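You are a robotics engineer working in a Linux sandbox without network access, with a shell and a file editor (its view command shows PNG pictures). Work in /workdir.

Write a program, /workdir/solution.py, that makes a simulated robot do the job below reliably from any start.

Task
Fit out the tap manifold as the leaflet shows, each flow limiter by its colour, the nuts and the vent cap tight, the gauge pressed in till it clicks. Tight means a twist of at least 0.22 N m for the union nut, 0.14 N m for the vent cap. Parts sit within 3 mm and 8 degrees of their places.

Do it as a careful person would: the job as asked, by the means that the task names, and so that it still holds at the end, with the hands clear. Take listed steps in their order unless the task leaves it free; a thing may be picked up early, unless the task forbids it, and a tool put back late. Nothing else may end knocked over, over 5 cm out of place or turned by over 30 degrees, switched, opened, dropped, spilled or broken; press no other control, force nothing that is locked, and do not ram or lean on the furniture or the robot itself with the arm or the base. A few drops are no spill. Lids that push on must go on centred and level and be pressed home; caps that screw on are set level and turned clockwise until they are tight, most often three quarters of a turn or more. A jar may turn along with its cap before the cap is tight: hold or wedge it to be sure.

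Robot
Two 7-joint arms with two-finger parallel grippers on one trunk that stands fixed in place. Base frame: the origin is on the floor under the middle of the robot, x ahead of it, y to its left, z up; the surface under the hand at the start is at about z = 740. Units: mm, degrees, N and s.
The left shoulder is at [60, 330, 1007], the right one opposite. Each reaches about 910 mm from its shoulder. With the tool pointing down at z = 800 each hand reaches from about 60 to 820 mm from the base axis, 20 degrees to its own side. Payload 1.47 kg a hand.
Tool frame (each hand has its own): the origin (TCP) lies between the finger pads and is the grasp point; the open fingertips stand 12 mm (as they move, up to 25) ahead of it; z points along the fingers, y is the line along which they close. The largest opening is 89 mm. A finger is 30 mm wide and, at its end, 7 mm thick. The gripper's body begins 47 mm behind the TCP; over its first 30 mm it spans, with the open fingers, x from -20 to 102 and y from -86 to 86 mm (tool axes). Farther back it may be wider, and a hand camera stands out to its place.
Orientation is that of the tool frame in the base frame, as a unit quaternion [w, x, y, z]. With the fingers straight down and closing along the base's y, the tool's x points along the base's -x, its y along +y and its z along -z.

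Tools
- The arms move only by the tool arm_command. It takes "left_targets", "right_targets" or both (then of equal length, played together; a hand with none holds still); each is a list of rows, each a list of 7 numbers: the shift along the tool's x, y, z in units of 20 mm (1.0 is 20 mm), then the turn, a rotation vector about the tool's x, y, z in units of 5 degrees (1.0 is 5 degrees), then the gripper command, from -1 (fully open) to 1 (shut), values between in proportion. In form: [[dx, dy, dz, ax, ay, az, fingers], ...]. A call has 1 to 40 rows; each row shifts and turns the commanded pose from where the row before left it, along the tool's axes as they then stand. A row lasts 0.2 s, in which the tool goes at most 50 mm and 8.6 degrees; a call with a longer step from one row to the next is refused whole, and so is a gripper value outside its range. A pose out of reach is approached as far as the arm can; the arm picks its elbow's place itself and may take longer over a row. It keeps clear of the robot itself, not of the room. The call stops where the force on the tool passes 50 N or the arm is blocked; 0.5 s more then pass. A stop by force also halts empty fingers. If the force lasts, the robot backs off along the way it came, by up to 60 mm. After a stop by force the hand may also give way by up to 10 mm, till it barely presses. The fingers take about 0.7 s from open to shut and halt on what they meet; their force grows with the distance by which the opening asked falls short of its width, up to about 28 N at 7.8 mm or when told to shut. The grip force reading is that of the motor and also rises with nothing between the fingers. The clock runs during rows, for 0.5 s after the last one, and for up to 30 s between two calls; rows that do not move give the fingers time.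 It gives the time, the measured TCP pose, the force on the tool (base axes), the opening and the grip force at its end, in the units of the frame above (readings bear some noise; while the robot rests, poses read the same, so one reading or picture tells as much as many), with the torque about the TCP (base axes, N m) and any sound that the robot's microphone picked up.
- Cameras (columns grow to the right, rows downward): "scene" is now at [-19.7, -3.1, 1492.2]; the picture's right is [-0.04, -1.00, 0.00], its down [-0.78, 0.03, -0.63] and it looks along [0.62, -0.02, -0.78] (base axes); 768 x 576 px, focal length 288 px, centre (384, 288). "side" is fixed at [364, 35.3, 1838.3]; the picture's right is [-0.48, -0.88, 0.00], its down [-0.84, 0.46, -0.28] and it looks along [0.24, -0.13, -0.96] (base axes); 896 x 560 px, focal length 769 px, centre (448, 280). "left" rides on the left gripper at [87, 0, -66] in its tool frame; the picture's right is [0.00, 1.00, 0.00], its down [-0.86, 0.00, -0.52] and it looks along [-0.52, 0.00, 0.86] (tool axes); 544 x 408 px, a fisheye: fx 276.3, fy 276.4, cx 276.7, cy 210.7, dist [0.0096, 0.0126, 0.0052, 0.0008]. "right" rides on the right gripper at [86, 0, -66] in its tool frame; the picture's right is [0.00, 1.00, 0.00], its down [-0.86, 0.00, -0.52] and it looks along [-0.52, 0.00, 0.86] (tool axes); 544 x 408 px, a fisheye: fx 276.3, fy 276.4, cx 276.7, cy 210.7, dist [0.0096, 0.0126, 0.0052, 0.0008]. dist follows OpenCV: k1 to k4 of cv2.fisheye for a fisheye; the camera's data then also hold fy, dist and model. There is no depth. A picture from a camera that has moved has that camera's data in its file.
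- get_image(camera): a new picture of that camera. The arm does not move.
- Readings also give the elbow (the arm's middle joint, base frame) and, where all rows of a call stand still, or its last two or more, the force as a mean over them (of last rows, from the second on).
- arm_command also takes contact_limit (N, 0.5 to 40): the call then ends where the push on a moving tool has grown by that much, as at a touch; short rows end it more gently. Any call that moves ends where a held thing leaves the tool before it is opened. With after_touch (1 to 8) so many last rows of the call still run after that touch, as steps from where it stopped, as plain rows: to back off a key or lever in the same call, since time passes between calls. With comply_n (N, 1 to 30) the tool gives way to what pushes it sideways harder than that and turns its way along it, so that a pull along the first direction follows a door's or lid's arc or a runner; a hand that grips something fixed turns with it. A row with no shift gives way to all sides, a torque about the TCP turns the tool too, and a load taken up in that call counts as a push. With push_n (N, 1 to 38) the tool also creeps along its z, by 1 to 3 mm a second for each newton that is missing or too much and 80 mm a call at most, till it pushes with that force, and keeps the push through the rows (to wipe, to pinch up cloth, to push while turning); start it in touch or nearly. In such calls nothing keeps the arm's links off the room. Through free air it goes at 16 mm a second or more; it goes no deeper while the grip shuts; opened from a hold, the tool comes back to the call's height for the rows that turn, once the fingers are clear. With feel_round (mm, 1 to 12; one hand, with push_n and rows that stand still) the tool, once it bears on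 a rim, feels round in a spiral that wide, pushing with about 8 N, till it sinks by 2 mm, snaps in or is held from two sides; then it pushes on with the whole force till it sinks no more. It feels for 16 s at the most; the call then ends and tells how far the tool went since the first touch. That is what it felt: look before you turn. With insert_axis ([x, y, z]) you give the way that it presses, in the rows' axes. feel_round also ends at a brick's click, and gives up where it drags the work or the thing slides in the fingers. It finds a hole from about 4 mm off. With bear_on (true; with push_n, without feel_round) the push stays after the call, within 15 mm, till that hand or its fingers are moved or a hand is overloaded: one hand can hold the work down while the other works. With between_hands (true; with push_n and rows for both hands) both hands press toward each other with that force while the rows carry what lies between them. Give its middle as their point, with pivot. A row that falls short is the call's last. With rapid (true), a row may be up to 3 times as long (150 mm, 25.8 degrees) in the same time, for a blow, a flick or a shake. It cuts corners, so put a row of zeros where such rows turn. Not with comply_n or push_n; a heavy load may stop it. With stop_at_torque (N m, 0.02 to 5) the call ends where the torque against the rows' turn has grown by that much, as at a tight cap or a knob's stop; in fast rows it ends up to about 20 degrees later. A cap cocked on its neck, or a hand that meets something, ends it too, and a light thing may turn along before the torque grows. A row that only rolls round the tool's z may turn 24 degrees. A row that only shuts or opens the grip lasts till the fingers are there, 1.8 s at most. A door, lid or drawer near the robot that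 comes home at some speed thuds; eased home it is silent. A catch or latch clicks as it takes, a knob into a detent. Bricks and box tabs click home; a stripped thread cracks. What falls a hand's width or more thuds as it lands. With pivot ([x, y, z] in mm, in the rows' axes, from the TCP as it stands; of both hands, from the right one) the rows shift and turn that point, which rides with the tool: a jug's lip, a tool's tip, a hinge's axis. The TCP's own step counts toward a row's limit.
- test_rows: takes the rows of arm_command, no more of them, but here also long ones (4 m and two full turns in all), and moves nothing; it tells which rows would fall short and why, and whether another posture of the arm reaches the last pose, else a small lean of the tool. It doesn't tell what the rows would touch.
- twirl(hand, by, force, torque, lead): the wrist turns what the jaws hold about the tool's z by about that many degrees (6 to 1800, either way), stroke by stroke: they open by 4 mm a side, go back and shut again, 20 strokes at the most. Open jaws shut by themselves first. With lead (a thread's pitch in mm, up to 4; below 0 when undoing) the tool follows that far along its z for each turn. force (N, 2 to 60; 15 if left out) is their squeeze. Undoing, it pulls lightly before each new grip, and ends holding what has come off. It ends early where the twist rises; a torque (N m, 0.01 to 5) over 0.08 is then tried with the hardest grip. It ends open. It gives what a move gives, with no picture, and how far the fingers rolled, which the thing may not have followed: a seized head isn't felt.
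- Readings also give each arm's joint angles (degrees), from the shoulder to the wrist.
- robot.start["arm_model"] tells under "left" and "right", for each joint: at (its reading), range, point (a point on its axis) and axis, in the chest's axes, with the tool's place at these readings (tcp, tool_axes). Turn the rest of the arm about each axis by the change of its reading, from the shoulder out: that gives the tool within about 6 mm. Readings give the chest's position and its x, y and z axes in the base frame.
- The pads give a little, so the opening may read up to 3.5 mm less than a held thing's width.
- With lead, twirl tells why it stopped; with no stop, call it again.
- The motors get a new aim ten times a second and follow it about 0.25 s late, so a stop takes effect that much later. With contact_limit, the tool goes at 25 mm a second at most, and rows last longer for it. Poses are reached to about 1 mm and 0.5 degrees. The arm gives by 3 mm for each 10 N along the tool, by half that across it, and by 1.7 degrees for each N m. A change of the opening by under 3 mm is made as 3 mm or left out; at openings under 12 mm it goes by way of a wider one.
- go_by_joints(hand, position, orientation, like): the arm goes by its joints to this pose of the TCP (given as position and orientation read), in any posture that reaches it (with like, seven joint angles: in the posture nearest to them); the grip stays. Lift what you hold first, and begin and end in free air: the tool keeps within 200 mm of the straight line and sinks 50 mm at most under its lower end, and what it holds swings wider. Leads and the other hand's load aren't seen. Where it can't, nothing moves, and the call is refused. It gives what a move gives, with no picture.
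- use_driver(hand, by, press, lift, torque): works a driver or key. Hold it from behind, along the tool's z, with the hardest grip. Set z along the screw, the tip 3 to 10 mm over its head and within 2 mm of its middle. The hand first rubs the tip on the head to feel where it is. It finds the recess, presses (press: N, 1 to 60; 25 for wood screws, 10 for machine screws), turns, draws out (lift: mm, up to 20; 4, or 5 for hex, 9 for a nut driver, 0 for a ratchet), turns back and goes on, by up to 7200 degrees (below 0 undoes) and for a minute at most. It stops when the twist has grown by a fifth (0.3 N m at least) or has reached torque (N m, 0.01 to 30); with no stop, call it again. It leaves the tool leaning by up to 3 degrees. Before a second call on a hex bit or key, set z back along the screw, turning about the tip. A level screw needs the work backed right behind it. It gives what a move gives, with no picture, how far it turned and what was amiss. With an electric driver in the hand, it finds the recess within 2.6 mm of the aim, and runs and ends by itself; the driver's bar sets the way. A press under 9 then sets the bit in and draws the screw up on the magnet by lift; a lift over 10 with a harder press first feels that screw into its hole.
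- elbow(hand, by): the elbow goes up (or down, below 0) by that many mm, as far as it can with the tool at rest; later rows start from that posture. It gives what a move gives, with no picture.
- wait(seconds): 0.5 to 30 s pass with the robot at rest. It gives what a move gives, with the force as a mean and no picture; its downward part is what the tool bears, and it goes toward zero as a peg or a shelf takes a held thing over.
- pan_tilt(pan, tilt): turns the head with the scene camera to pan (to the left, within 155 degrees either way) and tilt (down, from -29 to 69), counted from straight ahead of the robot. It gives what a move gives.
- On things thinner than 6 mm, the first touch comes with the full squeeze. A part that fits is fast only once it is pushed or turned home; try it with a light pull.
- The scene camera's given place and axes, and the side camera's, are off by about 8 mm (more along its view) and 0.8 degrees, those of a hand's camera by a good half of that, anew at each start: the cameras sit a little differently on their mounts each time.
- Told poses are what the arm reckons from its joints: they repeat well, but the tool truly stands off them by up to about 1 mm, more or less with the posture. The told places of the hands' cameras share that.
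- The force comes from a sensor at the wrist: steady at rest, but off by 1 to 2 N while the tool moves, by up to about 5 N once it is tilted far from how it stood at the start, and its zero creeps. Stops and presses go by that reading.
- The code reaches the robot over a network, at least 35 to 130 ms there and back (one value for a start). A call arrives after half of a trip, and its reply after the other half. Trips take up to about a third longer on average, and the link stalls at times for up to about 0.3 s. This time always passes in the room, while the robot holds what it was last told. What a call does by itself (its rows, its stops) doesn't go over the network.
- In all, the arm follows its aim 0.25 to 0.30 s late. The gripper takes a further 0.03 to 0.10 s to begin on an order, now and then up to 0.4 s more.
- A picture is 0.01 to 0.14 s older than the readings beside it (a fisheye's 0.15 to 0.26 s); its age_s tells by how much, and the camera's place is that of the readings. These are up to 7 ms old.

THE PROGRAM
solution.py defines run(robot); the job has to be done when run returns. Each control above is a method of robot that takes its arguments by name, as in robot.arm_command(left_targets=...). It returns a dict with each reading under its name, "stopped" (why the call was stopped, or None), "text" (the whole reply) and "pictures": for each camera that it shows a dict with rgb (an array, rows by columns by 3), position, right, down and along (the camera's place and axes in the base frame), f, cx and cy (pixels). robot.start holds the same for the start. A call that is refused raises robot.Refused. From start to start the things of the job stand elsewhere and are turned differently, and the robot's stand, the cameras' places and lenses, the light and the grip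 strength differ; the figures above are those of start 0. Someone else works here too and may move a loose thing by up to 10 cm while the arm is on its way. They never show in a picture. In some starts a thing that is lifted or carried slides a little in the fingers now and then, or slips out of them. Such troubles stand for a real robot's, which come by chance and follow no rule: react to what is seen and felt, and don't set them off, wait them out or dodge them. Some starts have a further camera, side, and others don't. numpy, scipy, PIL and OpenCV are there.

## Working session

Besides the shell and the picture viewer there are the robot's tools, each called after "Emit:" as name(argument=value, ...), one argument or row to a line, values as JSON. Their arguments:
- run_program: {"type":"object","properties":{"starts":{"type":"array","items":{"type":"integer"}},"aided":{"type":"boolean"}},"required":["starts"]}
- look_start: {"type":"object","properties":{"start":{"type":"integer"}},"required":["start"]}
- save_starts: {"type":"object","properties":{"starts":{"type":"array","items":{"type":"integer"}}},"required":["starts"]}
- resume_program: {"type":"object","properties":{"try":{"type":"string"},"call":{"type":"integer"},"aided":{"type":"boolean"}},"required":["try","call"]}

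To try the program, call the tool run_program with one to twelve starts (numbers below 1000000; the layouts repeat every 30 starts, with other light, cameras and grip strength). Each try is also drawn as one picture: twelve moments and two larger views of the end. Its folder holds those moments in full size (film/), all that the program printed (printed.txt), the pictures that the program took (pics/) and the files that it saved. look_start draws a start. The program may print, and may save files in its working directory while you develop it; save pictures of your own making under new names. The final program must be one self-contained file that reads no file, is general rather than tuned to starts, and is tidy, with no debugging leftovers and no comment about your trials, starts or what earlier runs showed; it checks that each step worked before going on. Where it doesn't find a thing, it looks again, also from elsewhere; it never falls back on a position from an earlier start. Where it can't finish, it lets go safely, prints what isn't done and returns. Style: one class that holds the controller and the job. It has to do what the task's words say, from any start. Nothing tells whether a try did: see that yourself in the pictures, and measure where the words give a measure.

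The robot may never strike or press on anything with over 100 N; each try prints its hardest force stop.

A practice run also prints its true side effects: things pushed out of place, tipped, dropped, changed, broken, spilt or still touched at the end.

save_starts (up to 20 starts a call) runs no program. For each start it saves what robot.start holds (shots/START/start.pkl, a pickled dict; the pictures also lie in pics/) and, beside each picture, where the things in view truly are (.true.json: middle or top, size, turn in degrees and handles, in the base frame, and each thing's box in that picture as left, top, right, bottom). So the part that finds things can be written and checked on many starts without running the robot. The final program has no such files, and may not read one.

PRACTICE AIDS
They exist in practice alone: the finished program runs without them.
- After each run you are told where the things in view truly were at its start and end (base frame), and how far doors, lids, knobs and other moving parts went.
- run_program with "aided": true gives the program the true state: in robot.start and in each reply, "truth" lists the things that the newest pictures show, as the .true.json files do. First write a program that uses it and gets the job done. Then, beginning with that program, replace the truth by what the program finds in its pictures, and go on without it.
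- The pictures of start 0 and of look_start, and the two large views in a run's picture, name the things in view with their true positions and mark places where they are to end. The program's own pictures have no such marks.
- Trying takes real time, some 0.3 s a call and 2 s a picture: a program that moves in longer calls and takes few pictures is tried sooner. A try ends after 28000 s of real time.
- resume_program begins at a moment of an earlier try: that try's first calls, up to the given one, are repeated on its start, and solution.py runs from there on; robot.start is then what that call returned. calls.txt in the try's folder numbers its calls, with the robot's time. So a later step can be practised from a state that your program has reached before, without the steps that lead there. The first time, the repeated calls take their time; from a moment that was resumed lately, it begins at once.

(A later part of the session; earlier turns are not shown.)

```bash
cd /workdir; ls; wc -l src/*; cat mk.sh; cat src/a_head.py src/b_geometry.py src/c_pictures.py
```

```text
__pycache__
base.py
cal0.py
cal1.py
d1.py
ds.py
e1.py
e2.py
e3.py
e4.py
e5.py
e6.py
e7.py
e8.py
e9.py
geo.py
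kin.py
m1.py
m2.py
m3.py
mk.sh
off.py
pics
runs
s1.py
shots
show.py
solution.py
src
start0
t1.py
t2.py
t3.py
t4.py
tmp
   85 src/a_head.py
   55 src/b_geometry.py
  117 src/c_pictures.py
  190 src/d_finding.py
  130 src/e_arms.py
  140 src/f_planning.py
   69 src/g_survey.py
  121 src/h_handling.py
   69 src/i_fastening.py
   74 src/j_job.py
   73 src/z_dev.py
 1123 total
#!/bin/bash
cd /workdir; if [ "$1" = final ]; then cat src/[a-y]_*.py > solution.py; else cat src/*.py > solution.py; fi; python -m py_compile solution.py; wc -l solution.py
"""Fits out the tap manifold: strainers, flow limiters, hose tails, union nuts, gauge, vent cap."""
import itertools
from types import SimpleNamespace

import cv2
import numpy as np
from scipy import ndimage
from scipy.optimize import least_squares
from scipy.spatial.transform import Rotation

UP = np.array([0.0, 0.0, 1.0])
SIDES = {'left': 1, 'right': -1}
TABLE = 740.0
FULL_OPENING = 89.0
AREA = ((280, 960), (-560, 580))
COLOURS = {'green': 2, 'orange': 1, 'blue': 1}

# Hues as (direction, spread, full strength) of the log chroma (red, blue over green) less the table's.
HUES = {
    'steel': (27, 24, 0.17), 'brass': (-55, 30, 0.3), 'red': (3, 20, 0.7),
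    'green': (-143, 35, 0.38), 'orange': (-40, 22, 0.62), 'blue': (108, 28, 0.45),
}

# body: cylinders as (bottom, top, radius); marks: circles on the top as (radius, brightening outward);
# grasp: height of the finger's lowest corner over the foot, and how far the axis lies ahead of it.
KINDS = {
    'strainer': SimpleNamespace(count=4, hue='steel', body=[(0, 20, 8)], marks=[(5.2, 1), (8, -1)],
                                width=16, grasp=(7.5, 5)),
    'tail': SimpleNamespace(count=4, hue='steel', body=[(0, 12, 12), (12, 40, 5.8)], marks=[(3.3, 1)],
                            width=12, grasp=(19, 6)),
    'nut': SimpleNamespace(count=4, hue='brass', body=[(0, 25, 16.5)], marks=[(6.5, 1), (16, -1)],
                           width=33, grasp=(6, 9)),
    'gauge': SimpleNamespace(count=1, hue='steel', body=[(0, 26, 5), (26, 42, 22)], marks=[(20, -1)],
                             width=44, grasp=(27, 8)),
    'cap': SimpleNamespace(count=1, hue='red', body=[(0, 18, 13)], marks=[(13, -1)], width=26.5, grasp=(5, 8)),
    **{colour: SimpleNamespace(count=count, hue=colour, body=[(0, 16, 8)], marks=[(3.6, -1), (5.2, 1)],
                               width=16, grasp=(6, 4))
       for colour, count in COLOURS.items()},
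}

# Each kind at its socket, as heights over the socket's top: where its foot first has to find its way,
# how far it is then led in, and where it comes to rest. guide: the circles to aim at, and their height.
FITS = {
    'strainer': SimpleNamespace(entry=0, led=-5, rest=-24, guide=([(8.85, 1)], 0)),
    'tail': SimpleNamespace(entry=12, led=5, rest=3, guide=([(3.6, -1), (5.2, 1)], 12)),
    'nut': SimpleNamespace(entry=43, led=12, rest=-6.5, guide=([(3.3, 1)], 43)),
    'gauge': SimpleNamespace(entry=0, led=-4, rest=-14.5, guide=([(6.0, 1)], 0)),
    'cap': SimpleNamespace(entry=4, led=4, rest=-6, guide=None),
    **{colour: SimpleNamespace(entry=0, led=-3, rest=-4, guide=([(8.85, 1)], 0)) for colour in COLOURS},
}
TIGHT = {'nut': 0.22, 'cap': 0.14}
THREAD_PITCH = 2.0

# The manifold's sockets from the gauge's end on, with their heights over the table.
SOCKET_PITCH = 66.0
SOCKET_HEIGHTS = (66.5, 75, 75, 75, 75, 64)
PORT_BORE, GAUGE_BORE = 8.85, 6.0
LEAFLET_WIDTH, LEAFLET_LENGTH, LEAFLET_LEAN = 420.0, 303.0, 30.0
# Step 3 on the leaflet, from its foot's middle: the key's swatches and the limiters drawn over the four taps.
LEAFLET_KEY = {'blue': (135, 265), 'orange': (162, 265), 'green': (189, 265)}
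LEAFLET_TAPS = ((105.5, 243), (123.5, 240.5), (142, 238), (160.5, 235.5))


class Setback(Exception):
    """A step did not work out."""


class Job:
    """The controller of both arms, the hand cameras' vision, and the job itself."""

    def __init__(self, robot):
        self.robot = robot
        self.reading = robot.start
        self.aim = {hand: self.pose(hand) for hand in SIDES}
        self.opening = dict.fromkeys(SIDES, FULL_OPENING)
        self.mounts = {hand: np.zeros(7) for hand in SIDES}
        self.parked = set()
        self.sounds = ''
        self.surveys = 0
        self.sockets = self.leaflet = self.held = None
        self.own_sockets = {}
        self.fitted = [[] for _ in SOCKET_HEIGHTS]
        self.parts = []
        self.scenery = np.empty((0, 3))

    # ---------------------------------------------------------------- geometry

    @staticmethod
    def heading(yaw):
        return np.array([np.cos(np.radians(yaw)), np.sin(np.radians(yaw)), 0.0])

    @staticmethod
    def about_vertical(angle):
        return Rotation.from_euler('z', angle, degrees=True).as_matrix()

    @classmethod
    def attitude(cls, yaw, tilt):
        """Tool axes with the fingers leaning out along yaw by tilt, and the camera on the far side."""
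        c, s = np.cos(np.radians(tilt)), np.sin(np.radians(tilt))
        return cls.about_vertical(yaw) @ np.array([[c, 0, s], [0, -1, 0], [s, 0, -c]])

    @staticmethod
    def fingertip(opening):
        """How far the fingertips stand ahead of the TCP: they swing on 55 mm links."""
        return np.sqrt(55 ** 2 - (opening / 2 - 9) ** 2) - 30

    @classmethod
    def gripper_boxes(cls, opening):
        """The hand as boxes (low corner, high corner) in the tool frame."""
        tip, half = cls.fingertip(opening), opening / 2
        finger = [(half, half + 7.5, 12, 0), (half, half + 14, 45, 12),
                  (half - 8, half + 30, 58, 45), (half - 8, half + 50, 100, 58)]
        boxes = [[(-15, min(side * inner, side * outer), tip - back), (15, max(side * inner, side * outer), tip - front)]
                 for inner, outer, back, front in finger for side in (1, -1)]
        boxes += [[(-24, -55, -155), (30, 55, -47)], [(-44, -44, -260), (44, 44, -150)],
                  [(30, -22, -100), (112, 22, -60)]]
        return np.array(boxes, float)

    @staticmethod
    def circle(radius, count=16):
        angles = np.linspace(0, 2 * np.pi, count, endpoint=False)
        return radius * np.stack([np.cos(angles), np.sin(angles), np.zeros(count)], -1)

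    @staticmethod
    def grid(centre, half, step):
        """A level square of points round the centre; rows run along x, columns along y."""
        offsets = np.arange(-round(half / step), round(half / step) + 1) * step
        x, y = np.meshgrid(offsets, offsets, indexing='ij')
        return np.asarray(centre, float) + np.stack([x, y, 0 * x], -1)

    @staticmethod
    def area_grid(height, step):
        x, y = np.meshgrid(np.arange(*AREA[0], step), np.arange(*AREA[1], step), indexing='ij')
        return np.stack([x, y, np.full(x.shape, height)], -1).astype(float)

    @staticmethod
    def apart(a, b):
        """The level distance between points."""
        return np.linalg.norm((np.asarray(a) - np.asarray(b))[..., :2], axis=-1)

    # ---------------------------------------------------------------- pictures

    def make_view(self, hand, picture):
        """A picture with its brightness and its colour relative to the table's, less what the hand hides."""
        axes = np.stack([picture['right'], picture['down'], picture['along']], 1)
        view = SimpleNamespace(hand=hand, lens=picture, told=(np.array(picture['position'], float), axes), hues={})
        self.place_camera(view, self.mounts[hand])
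        logs = np.log(cv2.GaussianBlur(picture['rgb'].astype(np.float32), (0, 0), 0.7) + 6)
        hidden = np.zeros(logs.shape[:2], np.uint8)
        position, attitude = self.pose(hand)
        fill = np.array(list(itertools.product(np.linspace(0, 1, 5), repeat=3)))
        for low, high in self.gripper_boxes(self.reading[hand + '_opening'])[:-2]:
            points = position + (low + fill * (high - low)) @ attitude.T
            points = points[(points - view.position) @ view.axes[:, 2] > 10]
            cv2.fillConvexPoly(hidden, cv2.convexHull(self.project(view, points).astype(np.int32)), 1)
        rows, columns = np.indices(hidden.shape)
        in_lens = np.hypot(columns - picture['cx'], rows - picture['cy']) < 1.05 * picture['f']
        view.clear = (in_lens & (cv2.dilate(hidden, np.ones((9, 9), np.uint8)) == 0)).astype(np.float32)
        colour = np.dstack([logs[..., 0] - logs[..., 1], logs[..., 2] - logs[..., 1], logs.mean(-1)])
        pixels = colour[::4, ::4][view.clear[::4, ::4] > 0]
        greenish = (pixels[:, 0] + pixels[:, 1] < -0.15) & (abs(pixels[:, 0] - pixels[:, 1]) < 0.45)
        colour -= np.median(pixels[greenish] if greenish.any() else pixels, 0)
        view.light = np.ascontiguousarray(colour[..., 2])
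        view.strength = np.hypot(colour[..., 0], colour[..., 1])
        view.direction = np.degrees(np.arctan2(colour[..., 1], colour[..., 0]))
        return view

    @staticmethod
    def place_camera(view, mount):
        """Corrects the told place of the camera by the shift, turn and zoom of its mount."""
        position, axes = view.told
        view.position = position + axes @ mount[:3]
        view.axes = axes @ cv2.Rodrigues(np.radians(mount[3:6]))[0]
        view.zoom = 1 + mount[6] / 100

    @staticmethod
    def project(view, points):
        x, y, z = np.moveaxis((np.asarray(points, float) - view.position) @ view.axes, -1, 0)
        off = np.maximum(np.hypot(x, y), 1e-9)
        angle = np.arctan2(off, z)
        scale = view.zoom * angle * np.polyval([*view.lens['dist'][::-1], 1], angle ** 2) / off
        return np.stack([view.lens['cx'] + view.lens['f'] * x * scale,
                         view.lens['cy'] + view.lens['fy'] * y * scale], -1)

    @staticmethod
    def unproject(view, pixel, height):
        """The point at this height that the pixel shows."""
        x = (pixel[0] - view.lens['cx']) / view.lens['f'] / view.zoom
        y = (pixel[1] - view.lens['cy']) / view.lens['fy'] / view.zoom
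        angle = bent = max(np.hypot(x, y), 1e-9)
        for _ in range(6):
            angle = bent / np.polyval([*view.lens['dist'][::-1], 1], angle ** 2)
        ray = view.axes @ [x * np.sin(angle) / bent, y * np.sin(angle) / bent, np.cos(angle)]
        return view.position + ray * (height - view.position[2]) / min(ray[2], -1e-3)

    def sample(self, view, points, *layers):
        """Each layer's values at a two-dimensional array of points."""
        pixels = self.project(view, points).astype(np.float32)
        return [cv2.remap(layer, pixels, None, cv2.INTER_LINEAR) for layer in layers]

    @staticmethod
    def hue(view, name):
        """How far each pixel is of this hue, from 0 to 1; 'any' is all that differs from the table."""
        if name not in view.hues:
            if name == 'any':
                layer = np.maximum((view.strength - 0.07) / 0.08, (view.light - 0.3) / 0.2)
            elif name == 'white':
                layer = np.minimum(Job.hue(view, 'steel'), view.light / 0.2 + 0.25)
            else:
                direction, spread, full = HUES[name]
                off = abs((view.direction - direction + 180) % 360 - 180) / spread
                layer = np.clip((view.strength / full - 0.3) / 0.7, 0, 1) * np.clip(2.5 - 2 * off, 0, 1)
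            view.hues[name] = np.clip(layer, 0, 1).astype(np.float32)
        return view.hues[name]

    def match_outline(self, view, layer, body, foot, axes=np.eye(3), slack=6.0):
        """Fits the outline of a turned body to a layer; gives the score and the foot, or None if out of view."""
        middle = foot + axes[:, 2] * body[-1][1] / 2
        scale = view.lens['f'] / np.linalg.norm(middle - view.position)
        hulls = [self.project(view, foot + np.vstack([self.circle(radius) + z * UP for z in ends]) @ axes.T)
                 for *ends, radius in body]
        band, reach = int(np.ceil(4 * scale)), int(np.ceil(slack * scale))
        low = np.floor(np.vstack(hulls).min(0)).astype(int) - band - 1
        high = np.ceil(np.vstack(hulls).max(0)).astype(int) + band + 2
        if min(low - reach) < 0 or (high + reach > layer.shape[::-1]).any():
            return None
        inside = np.zeros((high - low)[::-1], np.uint8)
        for hull in hulls:
            cv2.fillConvexPoly(inside, cv2.convexHull(((hull - low) * 16).astype(np.int32)), 1, shift=4)
        if view.clear[low[1]:high[1], low[0]:high[0]][inside > 0].mean() < 0.9:
            return None
        outside = cv2.dilate(inside, cv2.getStructuringElement(cv2.MORPH_ELLIPSE, (2 * band + 1,) * 2)) - inside
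        weights = (inside / inside.sum() - outside / outside.sum()).astype(np.float32)
        window = np.s_[low[1] - reach:high[1] + reach, low[0] - reach:high[0] + reach]
        _, score, _, best = cv2.minMaxLoc(cv2.matchTemplate(layer[window] * view.clear[window], weights, cv2.TM_CCORR))
        found = self.unproject(view, self.project(view, middle) + best - reach, middle[2])
        return score, foot + found - middle

    def match_circles(self, view, centre, marks, slack=3.0, layer=None):
        """Fits level concentric edges near the centre; gives the score (1 at best) and their centre."""
        step = 0.25
        size = max(radius for radius, _ in marks) + 2
        points = self.grid(centre, size + slack, step)
        patch, = self.sample(view, points, view.light if layer is None else layer)
        slopes = [ndimage.gaussian_filter(patch, 0.4 / step, order=order) / step for order in ((1, 0), (0, 1))]
        steepness = np.hypot(np.hypot(*slopes), 0.12)
        offsets = self.grid((0, 0, 0), size, step)
        distance = np.maximum(self.apart(offsets, (0, 0, 0)), step)
        rings = [(np.exp(-((distance - radius) / 0.6) ** 2), sign) for radius, sign in marks]
        weights = sum(sign * ring / ring.sum() for ring, sign in rings) / len(marks)
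        scores = sum(cv2.matchTemplate(slope / steepness, (weights * offsets[..., axis] / distance).astype(np.float32),
                                       cv2.TM_CCORR) for axis, slope in enumerate(slopes))
        peak = np.maximum(scores - scores.max() + 0.1 * abs(scores.max()) + 1e-6, 0)
        labels, _ = ndimage.label(peak)
        middle = np.array(ndimage.center_of_mass(peak, labels, labels.flat[scores.argmax()]))
        return float(scores.max()), centre + np.append((middle - (len(scores) - 1) / 2) * step, 0)
```

```bash
cd /workdir; cat src/d_finding.py src/e_arms.py
```

```text
    # ---------------------------------------------------------------- finding things

    def mosaic(self, views, height, step, layer_of, steepest=45):
        """The mean over the views of a layer on a level plane of the work area."""
        points = self.area_grid(height, step)
        total, weight = 0, 1e-3
        for view in views:
            values, clear = self.sample(view, points, layer_of(view), view.clear)
            slant = self.apart(points, view.position) / (view.position[2] - height) / np.tan(np.radians(steepest))
            share = clear * np.clip(1.5 - slant, 0.01, 1)
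            total, weight = total + share * values, weight + share
        return points, (total / weight).astype(np.float32)

    @staticmethod
    def blob_filter(image, radius):
        """The mean over a disc less the mean over the band round it."""
        size = int(radius * 1.5) + 2
        distance = np.hypot(*np.mgrid[-size:size + 1, -size:size + 1])
        disc, band = distance <= radius, (distance > radius) & (distance <= size)
        return cv2.filter2D(image, -1, (disc / disc.sum() - band / band.sum()).astype(np.float32))

    def find_manifold(self, views):
        """The six sockets: a row of four dark bores in brass, with a smaller bore at the gauge's end."""
        step = 2.0
        points, brass = self.mosaic(views, TABLE + SOCKET_HEIGHTS[1], step, lambda view: self.hue(view, 'brass'))
        _, dark = self.mosaic(views, TABLE + SOCKET_HEIGHTS[1], step, lambda view: np.clip(-view.light - 0.4, 0, 1))
        bores = np.maximum(self.blob_filter(dark, PORT_BORE / step), 0) * cv2.blur(brass, (15, 15))
        bores = cv2.dilate(bores, np.ones((3, 3), np.uint8))
        places = (np.arange(6) - 2.5) * SOCKET_PITCH
        best = (0, None, None)
        for yaw in range(0, 180, 2):
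            shifts = np.round(np.outer(places[1:5], self.heading(yaw)[:2]) / step).astype(int)
            row = np.sqrt([np.roll(bores, -shift, (0, 1)) for shift in shifts]).mean(0)
            if row.max() > best[0]:
                best = (row.max(), points.reshape(-1, 3)[row.argmax()], yaw)
        score, centre, yaw = best
        if score < 0.2:
            return None
        sockets = centre * [1, 1, 0] + np.outer(places, self.heading(yaw))
        sockets[:, 2] = TABLE + np.array(SOCKET_HEIGHTS)
        ends = [max(self.match_circles(view, end, [(GAUGE_BORE, 1)], 8)[0] for view in self.nearest(views, end, 3))
                for end in sockets[[0, 5]]]
        if ends[1] > ends[0]:
            sockets[:, :2] = sockets[::-1, :2].copy()
        return sockets

    def nearest(self, views, point, count):
        """The views that show the point most nearly from above."""
        seen = [view for view in views if self.sample(view, self.grid(point, 12, 12), view.clear)[0].min() > 0.5]
        return sorted(seen, key=lambda view: self.apart(view.position, point))[:count]

    def on_leaflet(self, leaflet, across, up):
        """Points of the leaflet (x, y and yaw of its foot's middle), to the right of and up from that middle."""
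        lean = np.radians(LEAFLET_LEAN)
        slope = self.heading(leaflet[2]) * np.sin(lean) + UP * np.cos(lean)
        return (np.array([leaflet[0], leaflet[1], TABLE + 4]) + np.multiply.outer(across, self.heading(leaflet[2] - 90))
                + np.multiply.outer(up, slope))

    def find_leaflet(self, views):
        """The leaflet's foot: the near edge of the white sheet behind the manifold."""
        step, half = 3.0, LEAFLET_WIDTH / 2
        middle = self.sockets.mean(0)
        views = [view for view in views if view.position[0] > middle[0] - 20]
        points, white = self.mosaic(views, TABLE + 4, step, lambda view: self.hue(view, 'steel'))
        behind = (points[..., 0] > middle[0] + 40) & (abs(points[..., 1] - middle[1]) < half)
        offsets = self.grid((0, 0, 0), half + 45, step)
        best = (0, None)
        for yaw in np.arange(-30, 30.1, 1.5):
            depth, across = offsets @ self.heading(yaw), abs(offsets @ self.heading(yaw - 90))
            sheet = (depth > 0) & (depth < 12) & (across < half)
            before = (depth < 0) & (depth > -12) & (across < half)
            beside = (depth > 0) & (depth < 12) & (across > half) & (across < half + 25)
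            weights = sheet / sheet.sum() - before / before.sum() - 0.2 * beside / beside.sum()
            scores = cv2.filter2D(white, -1, weights.astype(np.float32), borderType=cv2.BORDER_CONSTANT) * behind
            if scores.max() > best[0]:
                best = (scores.max(), np.append(points.reshape(-1, 3)[scores.argmax(), :2], yaw))
        return best[1] if best[0] > 0.4 else None

    def manifold_axes(self):
        along = (self.sockets[5] - self.sockets[0]) * [1, 1, 0]
        along /= np.linalg.norm(along)
        return np.array([along, np.cross(UP, along)])

    def on_manifold(self, points, half_width):
        along, across = np.moveaxis((points - self.sockets.mean(0)) @ self.manifold_axes().T, -1, 0)
        return (abs(along) < 165 + half_width) & (abs(across) < half_width)

    def under_leaflet(self, points, margin=0.0):
        offset = points - self.on_leaflet(self.leaflet, 0, 0)
        return ((offset @ self.heading(self.leaflet[2]) > -margin)
                & (abs(offset @ self.heading(self.leaflet[2] - 90)) < LEAFLET_WIDTH / 2 + margin))

    def match_part(self, view, kind, foot, slack=6.0):
        """Fits an upright part's outline; of the gauge, that of its white dial."""
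        if kind == 'gauge':
            return self.match_outline(view, self.hue(view, 'white'), [(41, 42, 20)], foot, slack=slack)
        return self.match_outline(view, self.hue(view, KINDS[kind].hue), KINDS[kind].body, foot, slack=slack)

    def find_parts(self, views):
        """All upright parts on the table: blobs of their hue whose outlines fit in several views."""
        step, found = 2.0, []
        for kind, spec in KINDS.items():
            _, top, radius = max(spec.body, key=lambda cylinder: cylinder[2])
            hue = 'white' if kind == 'gauge' else spec.hue
            points, plane = self.mosaic(views, TABLE + top - 3, step, lambda view: self.hue(view, hue))
            blobs = self.blob_filter(plane, radius / step)
            peaks = (blobs > 0.15) & (blobs == ndimage.maximum_filter(blobs, 9))
            peaks &= ~self.on_manifold(points, 30) & ~self.under_leaflet(points)
            for point in points[peaks]:
                foot = np.append(point[:2], TABLE)
                fits = [self.match_part(view, kind, foot) for view in self.nearest(views, point, 4)]
                fits = sorted(filter(None, fits), key=lambda fit: -fit[0])[:3]
                if fits:
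                    scores, feet = map(np.array, zip(*fits))
                    foot = np.average(feet, 0, np.maximum(scores, 0.01))
                    score = scores.mean() - 0.02 * self.apart(feet, foot).mean() - 0.05 * (3 - len(fits))
                    found.append(SimpleNamespace(kind=kind, foot=foot, score=score))
        parts = []
        for part in sorted(found, key=lambda part: -part.score):
            if part.score > 0.2 and all(self.apart(part.foot, other.foot) > 18 for other in parts):
                parts.append(part)
        return parts

    def find_scenery(self, views, parts):
        """Points that fill all else that stands on the table: what no view sees the table through."""
        solid, filled = True, []
        for height in range(6, 90, 7):
            points, share = self.mosaic(views, TABLE + height, 4.0, lambda view: self.hue(view, 'any'))
            solid = solid & (share > 0.93)
            filled.append(solid)
        other = filled[1] & ~self.on_manifold(points, 52) & ~self.under_leaflet(points, 10)
        for part in parts:
            other &= self.apart(points, part.foot) > max(radius for *_, radius in KINDS[part.kind].body) + 6
        layers = [layer & other for layer in filled] + [np.zeros_like(other)]
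        shells = [points[layer & ~ndimage.binary_erosion(layer & above)] * [1, 1, 0] + (TABLE + 6 + 7 * level) * UP
                  for level, (layer, above) in enumerate(zip(layers, layers[1:]))]
        return np.vstack(shells)

    def calibrate(self, hand, views):
        """Fits this hand's camera mount, and the manifold's place, to the port bores in its views."""
        views = [view for view in views if view.hand == hand]
        middle = self.sockets.mean(0) * [1, 1, 0]

        def sockets_of(guess):
            return middle + np.append(guess[7:9], 0) + (self.sockets - middle) @ self.about_vertical(guess[9]).T

        def misses(guess):
            for view in views:
                self.place_camera(view, guess[:7])
            sockets = sockets_of(guess)
            pixels = [self.project(view, sockets[port]) - pixel for view, port, pixel in sightings]
            return np.concatenate([*pixels, guess[:7] / [8, 8, 8, 1.2, 1.2, 1.2, 1]])

        guess = np.append(self.mounts[hand], (0, 0, 0))
        for slack in (14, 4):
            sightings = []
            for view, port in itertools.product(views, range(1, 5)):
                bore = sockets_of(guess)[port]
                if self.nearest([view], bore, 1) and self.apart(view.position, bore) < 0.8 * (view.position - bore)[2]:
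                    score, centre = self.match_circles(view, bore, [(PORT_BORE, 1)], slack)
                    if score > 0.5:
                        sightings.append((view, port, self.project(view, centre)))
            if len(sightings) < 6:
                raise Setback(f'the {hand} camera does not see the ports')
            guess = least_squares(misses, guess, loss='soft_l1', f_scale=0.7).x
            misses(guess)
        self.mounts[hand], self.own_sockets[hand] = guess[:7], sockets_of(guess)

    def leaflet_tints(self, view):
        """How strongly the leaflet draws each colour over each tap; all zero where its key is not seen."""
        step = 0.5
        across, up = np.meshgrid(np.arange(70, 225, step), np.arange(205, 300, step), indexing='ij')
        patch, = self.sample(view, self.on_leaflet(self.leaflet, across, up), view.lens['rgb'])
        logs = np.log(patch.astype(np.float32) + 6)
        logs -= np.median(logs, (0, 1))
        chroma = logs - logs.mean(-1, keepdims=True)
        tints = {'blue': chroma[..., 2] - chroma[..., :2].max(-1), 'orange': chroma[..., 0] - chroma[..., 1:].max(-1),
                 'green': chroma[..., 1] - chroma[..., ::2].max(-1)}

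        def around(colour, place, size, reach):
            layer = ndimage.gaussian_filter(tints[colour], size / step)
            cell = np.subtract(place, (across[0, 0], up[0, 0])) / step
            offsets = np.mgrid[-reach:reach + 0.1:step, -reach:reach + 0.1:step] / step
            return ndimage.map_coordinates(layer, offsets + cell[:, None, None], order=1)

        key = np.min([around(colour, place, 3, 25) for colour, place in LEAFLET_KEY.items()], 0)
        shift = np.array(np.unravel_index(key.argmax(), key.shape)) * step - 25
        return (key.max() > 0.08) * np.array([[around(colour, shift + place, 1.2, 1).mean() for colour in COLOURS]
                                              for place in LEAFLET_TAPS])

    # ---------------------------------------------------------------- the arms

    def pose(self, hand):
        w, x, y, z = self.reading[hand + '_orientation']
        return np.array(self.reading[hand + '_position'], float), Rotation.from_quat([x, y, z, w]).as_matrix()

    def force(self, hand):
        return np.array(self.reading[hand + '_contact_force'], float)

    def bearing(self, hand, point):
        """The direction from the hand's shoulder to the point."""
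        shoulder = np.add(self.robot.start['arm_model'][hand]['point'][0], self.robot.start['chest position'])
        return np.degrees(np.arctan2(point[1] - shoulder[1], point[0] - shoulder[0]))

    def posture(self, hand, position, attitude):
        """Joint angles for this pose with the elbow up and little twist in the arm; None where out of reach."""
        model = self.robot.start['arm_model'][hand]
        position = position - np.array(self.robot.start['chest position'])
        anchors, axes = np.array(model['point']), np.array(model['axis'])
        joints = np.array([-SIDES[hand] * self.bearing(hand, position), 15, 0, 115, 0, 30, 0])
        twists = 5.0 * np.eye(7)[[2, 4]]
        for _ in range(40):
            turn, shift, points, directions = np.eye(3), np.zeros(3), [], []
            for anchor, axis, angle in zip(anchors, axes, np.radians(joints - model['at'])):
                points.append(turn @ anchor + shift)
                directions.append(turn @ axis)
                step = cv2.Rodrigues(axis * angle)[0]
                turn, shift = turn @ step, shift + turn @ (anchor - step @ anchor)
            tcp = turn @ model['tcp'] + shift
            miss = np.append(position - tcp, 200 * cv2.Rodrigues(attitude @ model['tool_axes'] @ turn.T)[0])
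            jacobian = np.vstack([np.cross(directions, tcp - points).T, 200 * np.transpose(directions), twists])
            change = np.degrees(np.linalg.solve(jacobian.T @ jacobian + 4 * np.eye(7),
                                                jacobian.T @ np.append(miss, -twists @ np.radians(joints))))
            joints += change / max(1, abs(change).max() / 20)
            if abs(change).max() < 0.3:
                break
        low, high = np.transpose(model['range'])
        easy = (joints > low + 8).all() and (joints < high - 8).all() and joints[3] > 48
        return joints if easy and np.linalg.norm(miss) < 2 else None

    def note(self, reading):
        self.reading = reading
        self.sounds += ' '.join(line for line in reading['text'].splitlines() if line.startswith('heard'))

    def play(self, hand, steps, **options):
        """Plays steps (shift in mm, turn in degrees, in tool axes); tells whether they ran to their end."""
        self.parked.discard(hand)
        grip = 1 - 2 * self.opening[hand] / FULL_OPENING
        rows = [[*map(float, np.divide(shift, 20)), *map(float, np.divide(turn, 5)), float(grip)] for shift, turn in steps]
        for first in range(0, len(rows), 40):
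            self.note(self.robot.arm_command(**{hand + '_targets': rows[first:first + 40]}, **options))
            if self.reading['stopped']:
                self.aim[hand] = self.pose(hand)
                return False
        return True

    def move(self, hand, position, attitude=None, step=45.0, **options):
        """Goes straight to a pose; tells whether the tool got there."""
        start, axes = self.aim[hand]
        attitude = axes if attitude is None else attitude
        turn = Rotation.from_matrix(axes.T @ attitude).as_rotvec(degrees=True)
        count = int(np.ceil(max(np.linalg.norm(position - start) / step, np.linalg.norm(turn) / 8, 1)))
        steps = [((position - start) / count @ axes @ cv2.Rodrigues(np.radians(turn) * row / count)[0], turn / count)
                 for row in range(count)]
        if not self.play(hand, steps, **options):
            return False
        self.aim[hand] = np.array(position, float), attitude
        if np.linalg.norm(self.pose(hand)[0] - position) > 4 + 0.4 * np.linalg.norm(self.force(hand)):
            self.aim[hand] = self.pose(hand)
            return False
        return True

    def rise(self, hand, by, **options):
        return self.move(hand, self.aim[hand][0] + by * UP, **options)

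    def swing(self, hand, centre, angle, rise=0.0, step=7.0, **options):
        """Turns the tool about the vertical through the centre; tells whether it ran to the end."""
        position, attitude = self.aim[hand]
        pivot = np.append(centre[:2], position[2])
        count = int(np.ceil(abs(angle) / step))
        vertical = UP @ attitude
        if not self.play(hand, [(vertical * rise / count, vertical * angle / count)] * count,
                         pivot=[float(value) for value in (pivot - position) @ attitude], **options):
            return False
        turn = self.about_vertical(angle)
        self.aim[hand] = pivot + turn @ (position - pivot) + rise * UP, turn @ attitude
        return True

    def fingers(self, hand, opening):
        if opening != self.opening[hand]:
            self.opening[hand] = opening
            self.play(hand, [((0, 0, 0), (0, 0, 0))])

    def rest(self):
        self.note(self.robot.wait(seconds=0.5))

    def see(self, hand):
        self.rest()
        return self.make_view(hand, self.robot.get_image(camera=hand)['pictures'][hand])

    def parking(self, hand):
        position = np.array([400.0, 470.0 * SIDES[hand], TABLE + 260])
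        return position, self.attitude(self.bearing(hand, position), 10)

    def twisted(self, hand, limit):
        """Whether the arm has strayed from its easy posture by more than the limit."""
        easy = self.posture(hand, *self.pose(hand))
        return easy is None or abs(easy - self.reading[hand + '_joint angles']).max() > limit

    def unwind(self, hand):
        """Goes by the joints to the parking place, in the easy posture."""
        position, attitude = self.parking(hand)
        x, y, z, w = map(float, Rotation.from_matrix(attitude).as_quat())
        self.note(self.robot.go_by_joints(hand=hand, position=position.tolist(), orientation=[w, x, y, z],
                                          like=self.posture(hand, position, attitude).tolist()))
        self.aim[hand] = self.pose(hand)

    def park(self, hand):
        if hand not in self.parked:
            self.travel(hand, *self.parking(hand))
            if self.twisted(hand, 15):
                self.unwind(hand)
            self.parked.add(hand)

    def use(self, hand):
        """Clears the way for this hand, and brings its arm back to the easy posture if it has strayed."""
        for other in SIDES:
            if other != hand or (self.held is None and self.twisted(hand, 30)):
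                self.park(other)
```

```bash
cd /workdir; cat src/f_planning.py src/g_survey.py
```

```text
    # ---------------------------------------------------------------- keeping clear

    def skin(self, body, foot, axes=np.eye(3)):
        """Points on the surface of a turned body."""
        rings = [self.circle(radius, int(radius * 1.3) + 4) + height * UP
                 for bottom, top, radius in body for height in np.linspace(bottom, top, int((top - bottom) / 7) + 2)]
        return foot + np.vstack(rings) @ axes.T

    def seat(self, kind, socket):
        """Where the foot of this kind comes to rest at the socket."""
        return self.sockets[socket] + FITS[kind].rest * UP

    def obstacles(self, but=None):
        """Points on all that the hands must not meet; but names a part or a socket to leave out."""
        clouds = [self.scenery]
        if self.leaflet is not None:
            across, up = np.meshgrid(np.linspace(-0.5, 0.5, 43) * LEAFLET_WIDTH, np.linspace(0, LEAFLET_LENGTH, 31))
            clouds.append(self.on_leaflet(self.leaflet, across.ravel(), up.ravel()))
        if self.sockets is not None:
            middle = np.append(self.sockets.mean(0)[:2], TABLE)
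            for half_length, half_width, heights in ((208, 46, [4]), (196, 17, [12, 22, 32, 43])):
                along, across, height = np.meshgrid(np.linspace(-half_length, half_length, 53),
                                                    np.linspace(-half_width, half_width, half_width // 4), heights)
                clouds.append(middle + np.stack([along, across, height], -1).reshape(-1, 3)
                              @ np.vstack([self.manifold_axes(), UP]))
            for socket, top in enumerate(self.sockets):
                if socket != but:
                    clouds.append(self.skin([(-24, 0, 12.5)], top))
                    clouds += [self.skin(KINDS[kind].body, self.seat(kind, socket)) for kind in self.fitted[socket]]
        clouds += [self.skin(KINDS[part.kind].body, part.foot) for part in self.parts if part is not but]
        return np.vstack(clouds)

    def clearance(self, cloud, position, attitude, opening, laden=False):
        """The least distance from the hand, and from what it holds if laden, to the cloud; 30 at the most."""
        boxes = self.gripper_boxes(opening)
        if laden and self.held is not None:
            load = self.skin(KINDS[self.held.kind].body, self.held.foot, self.held.axes)
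            boxes = np.vstack([boxes, [[load.min(0), load.max(0)]]])
        near = (cloud - position) @ attitude
        near = near[((near > boxes.min((0, 1)) - 30) & (near < boxes.max((0, 1)) + 30)).all(1)]
        beyond = abs(near[:, None] - boxes.mean(1)) - (boxes[:, 1] - boxes[:, 0]) / 2
        distances = np.linalg.norm(np.maximum(beyond, 0), axis=-1) + np.minimum(beyond.max(-1), 0)
        return distances.min(initial=30)

    def travel(self, hand, position, attitude):
        """Goes up, across at the lowest level that is clear, and down to the pose."""
        cloud, opening = self.obstacles(), self.reading[hand + '_opening']
        start, axes = self.aim[hand]
        turn = Rotation.from_matrix(axes.T @ attitude).as_rotvec()

        def clear_at(level, corners):
            for begin, end, (low, high) in zip(corners, corners[1:], ((0, 1),) if len(corners) == 2 else ((0, 1), (1, 1))):
                count = int(max(self.apart(begin, end) / 20, np.linalg.norm(turn) / 0.15)) + 2
                for share in np.linspace(0, 1, count):
                    point = np.append((begin + share * (end - begin))[:2], level)
                    turned = axes @ cv2.Rodrigues(turn * (low + share * (high - low)))[0]
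                    if self.clearance(cloud, point, turned, opening, laden=True) < 9:
                        return False
            return True

        lowest = max(start[2], position[2])
        detour = np.array([min(start[0], position[0], 600), (start[1] + position[1]) / 2, 0])
        routes = [(lowest + extra, corners) for corners in ([start, position], [start, detour, position])
                  for extra in np.arange(0, max(TABLE + 215 - lowest, 1), 12)]
        level, corners = next((route for route in routes if clear_at(*route)), routes[-1])
        arrived = level - start[2] < 1 or self.rise(hand, level - start[2]) or self.pose(hand)[0][2] > level - 10
        for corner in corners[1:]:
            arrived = arrived and self.move(hand, np.append(corner[:2], level), attitude)
        if not (arrived and (level - position[2] < 1 or self.move(hand, position))):
            raise Setback(f'the {hand} hand did not get through')

    def grasp_pose(self, kind, foot, yaw, tilt):
        """The tool's pose that holds an upright part with its foot there."""
        height, ahead = KINDS[kind].grasp
        ahead = np.clip(2.5 / np.tan(np.radians(max(tilt, 1))), ahead, 13)
        attitude = self.attitude(yaw, tilt)
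        corner = attitude @ [-15, 0, self.fingertip(KINDS[kind].width)]
        return foot + height * UP - ahead * self.heading(yaw) - corner, attitude

    def awkwardness(self, hand, cloud, position, attitude, opening):
        """What a pose costs for its twist of the arm and its lack of room; infinite where it cannot be used."""
        room = self.clearance(cloud, position, attitude, opening)
        joints = self.posture(hand, position, attitude) if room > -3 else None
        if joints is None or self.posture(hand, np.append(position[:2], TABLE + 160), attitude) is None:
            return np.inf
        return (max(0, 9 - room) / 3) ** 2 + (joints[4] / 45) ** 2 + (max(0, 65 - joints[3]) / 15) ** 2

    def best_yaw(self, hand, kind, foot, tilt, cloud):
        """The cheapest way to hold the part there at this tilt, as (cost, yaw)."""
        best = (np.inf, None)
        for off in sorted(range(-84, 85, 12), key=abs):
            if (off / 50) ** 2 < best[0]:
                yaw = self.bearing(hand, foot) + off
                pose = self.grasp_pose(kind, foot, yaw, tilt)
                cost = (off / 50) ** 2 + self.awkwardness(hand, cloud, *pose, KINDS[kind].width + 12)
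                best = min(best, (cost, yaw), key=lambda choice: choice[0])
        return best

    def plan_carry(self, part, goal, socket=None, hands=SIDES):
        """The hand, the tilt, and the yaws at both ends to carry a part's foot to the goal; None if there is none."""
        source, target = self.obstacles(but=part), self.obstacles(but=part if socket is None else socket)
        best = SimpleNamespace(cost=np.inf)
        for hand, tilt in itertools.product(hands, (15, 5, 25, 32, 39, 46)):
            cost = ((tilt - 15) / 15) ** 2
            if cost < best.cost:
                there, goal_yaw = self.best_yaw(hand, part.kind, goal, tilt, target)
                if cost + there < best.cost:
                    here, yaw = self.best_yaw(hand, part.kind, part.foot, tilt, source)
                    if cost + there + here < best.cost:
                        best = SimpleNamespace(cost=cost + there + here, hand=hand, tilt=tilt, yaw=yaw, goal_yaw=goal_yaw)
        return best if best.cost < np.inf else None

    def free_spot(self, near):
        """A bare place on the table before the manifold, near the point and in easy reach of both hands."""
        spots = self.grid((490, 0, TABLE), 100, 20).reshape(-1, 3)
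        cloud = self.obstacles()
        cloud = cloud[cloud[:, 0] < 700]
        room = np.array([self.apart(cloud, spot).min(initial=80) for spot in spots])
        return spots[np.argmax(room - 0.05 * self.apart(spots, near))]

    def camera_pose(self, hand, place, yaw, tilt):
        """The tool's pose that puts its camera at this place."""
        start = self.robot.start
        w, x, y, z = start[hand + '_orientation']
        offset = Rotation.from_quat([x, y, z, w]).inv().apply(
            np.subtract(start['pictures'][hand]['position'], start[hand + '_position']))
        attitude = self.attitude(yaw, tilt)
        return place - attitude @ offset, attitude

    def look_at(self, hand, point, yaw, tilt, height=135):
        """A close view of the point from as nearly above as the hand gets; None if it gets nowhere near."""
        cloud, opening = self.obstacles(), self.reading[hand + '_opening']
        for ahead, extra in itertools.product((0, 25, -25, 50, -50), range(0, 151, 15)):
            back = (height + extra) * np.tan(np.radians(max(0, tilt - 27))) - ahead
            pose = self.camera_pose(hand, point + (height + extra) * UP - back * self.heading(yaw), yaw, tilt)
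            if self.clearance(cloud, *pose, opening, laden=True) > 12 and self.posture(hand, *pose) is not None:
                self.travel(hand, *pose)
                return self.see(hand)
        return None

    # ---------------------------------------------------------------- getting to know the place

    def overview(self):
        """Views of the whole work area from above, from other places each time."""
        shift = (0, -35, 20)[self.surveys % 3]
        self.surveys += 1
        views = []
        for hand, side in SIDES.items():
            self.use(hand)
            self.fingers(hand, 20)
            for lane, y in enumerate((400, 240, 80)):
                for x, tilt in ((400, 8), (560, 20), (725, 30))[::(-1) ** lane]:
                    position = np.array([x - abs(shift) * (x > 400), side * (y + shift), TABLE + 180])
                    self.travel(hand, position, self.attitude(self.bearing(hand, position), tilt))
                    views.append(self.see(hand))
        return views

    def take_stock(self, views):
        """Notes the loose parts and whatever else stands about."""
        parts = self.find_parts(views)
        self.parts = []
        for kind, spec in KINDS.items():
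            wanted = spec.count - sum(kind in fitted for fitted in self.fitted)
            self.parts += [part for part in parts if part.kind == kind][:wanted]
        self.scenery = self.find_scenery(views, self.parts)

    def get_bearings(self):
        """Finds the manifold and the leaflet, calibrates both hand cameras on the ports, and finds the parts."""
        views = []
        while self.leaflet is None:
            if self.surveys == 3:
                raise Setback('the manifold and its leaflet were not found')
            views += self.overview()
            self.sockets = self.find_manifold(views)
            self.leaflet = None if self.sockets is None else self.find_leaflet(views)
        for hand in ('right', 'left'):
            self.use(hand)
            ports = sorted(self.sockets[1:5], key=lambda port: -SIDES[hand] * port[1])
            for port, off, tilt, height in ((0, -40, 15, 135), (1, 0, 32, 135), (0, 40, 15, 135),
                                            (0, 0, 5, 200), (2, 0, 28, 200)):
                view = self.look_at(hand, ports[port], self.bearing(hand, ports[port]) + off, tilt, height)
                views += [view] if view else []
            self.calibrate(hand, views)
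        self.sockets = np.mean(list(self.own_sockets.values()), 0)
        leaflet = self.find_leaflet(views)
        self.leaflet = self.leaflet if leaflet is None else leaflet
        self.take_stock(views)

    def read_leaflet(self):
        """The limiters' colours for the four taps, from step 3 of the leaflet."""
        panel = self.on_leaflet(self.leaflet, 140, 250)
        orders = set(itertools.permutations([colour for colour, count in COLOURS.items() for _ in range(count)]))
        tints = np.zeros((4, len(COLOURS)))
        for distance, hand in itertools.product((210, 170), sorted(SIDES, key=lambda hand: -SIDES[hand] * panel[1])):
            yaw = self.bearing(hand, panel)
            pose = self.camera_pose(hand, panel + distance * (0.67 * UP - 0.74 * self.heading(yaw)), yaw, 58)
            if self.posture(hand, *pose) is not None and self.clearance(self.obstacles(), *pose, 20) > 25:
                self.use(hand)
                self.travel(hand, *pose)
                tints += self.leaflet_tints(self.see(hand))
                self.park(hand)
            ranked = sorted((sum(tap[list(COLOURS).index(colour)] for tap, colour in zip(tints, order)), order)
                            for order in orders)
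            if ranked[-1][0] - ranked[-2][0] > 0.15:
                break
        if not tints.any():
            raise Setback('the leaflet could not be read')
        return ranked[-1][1]
```

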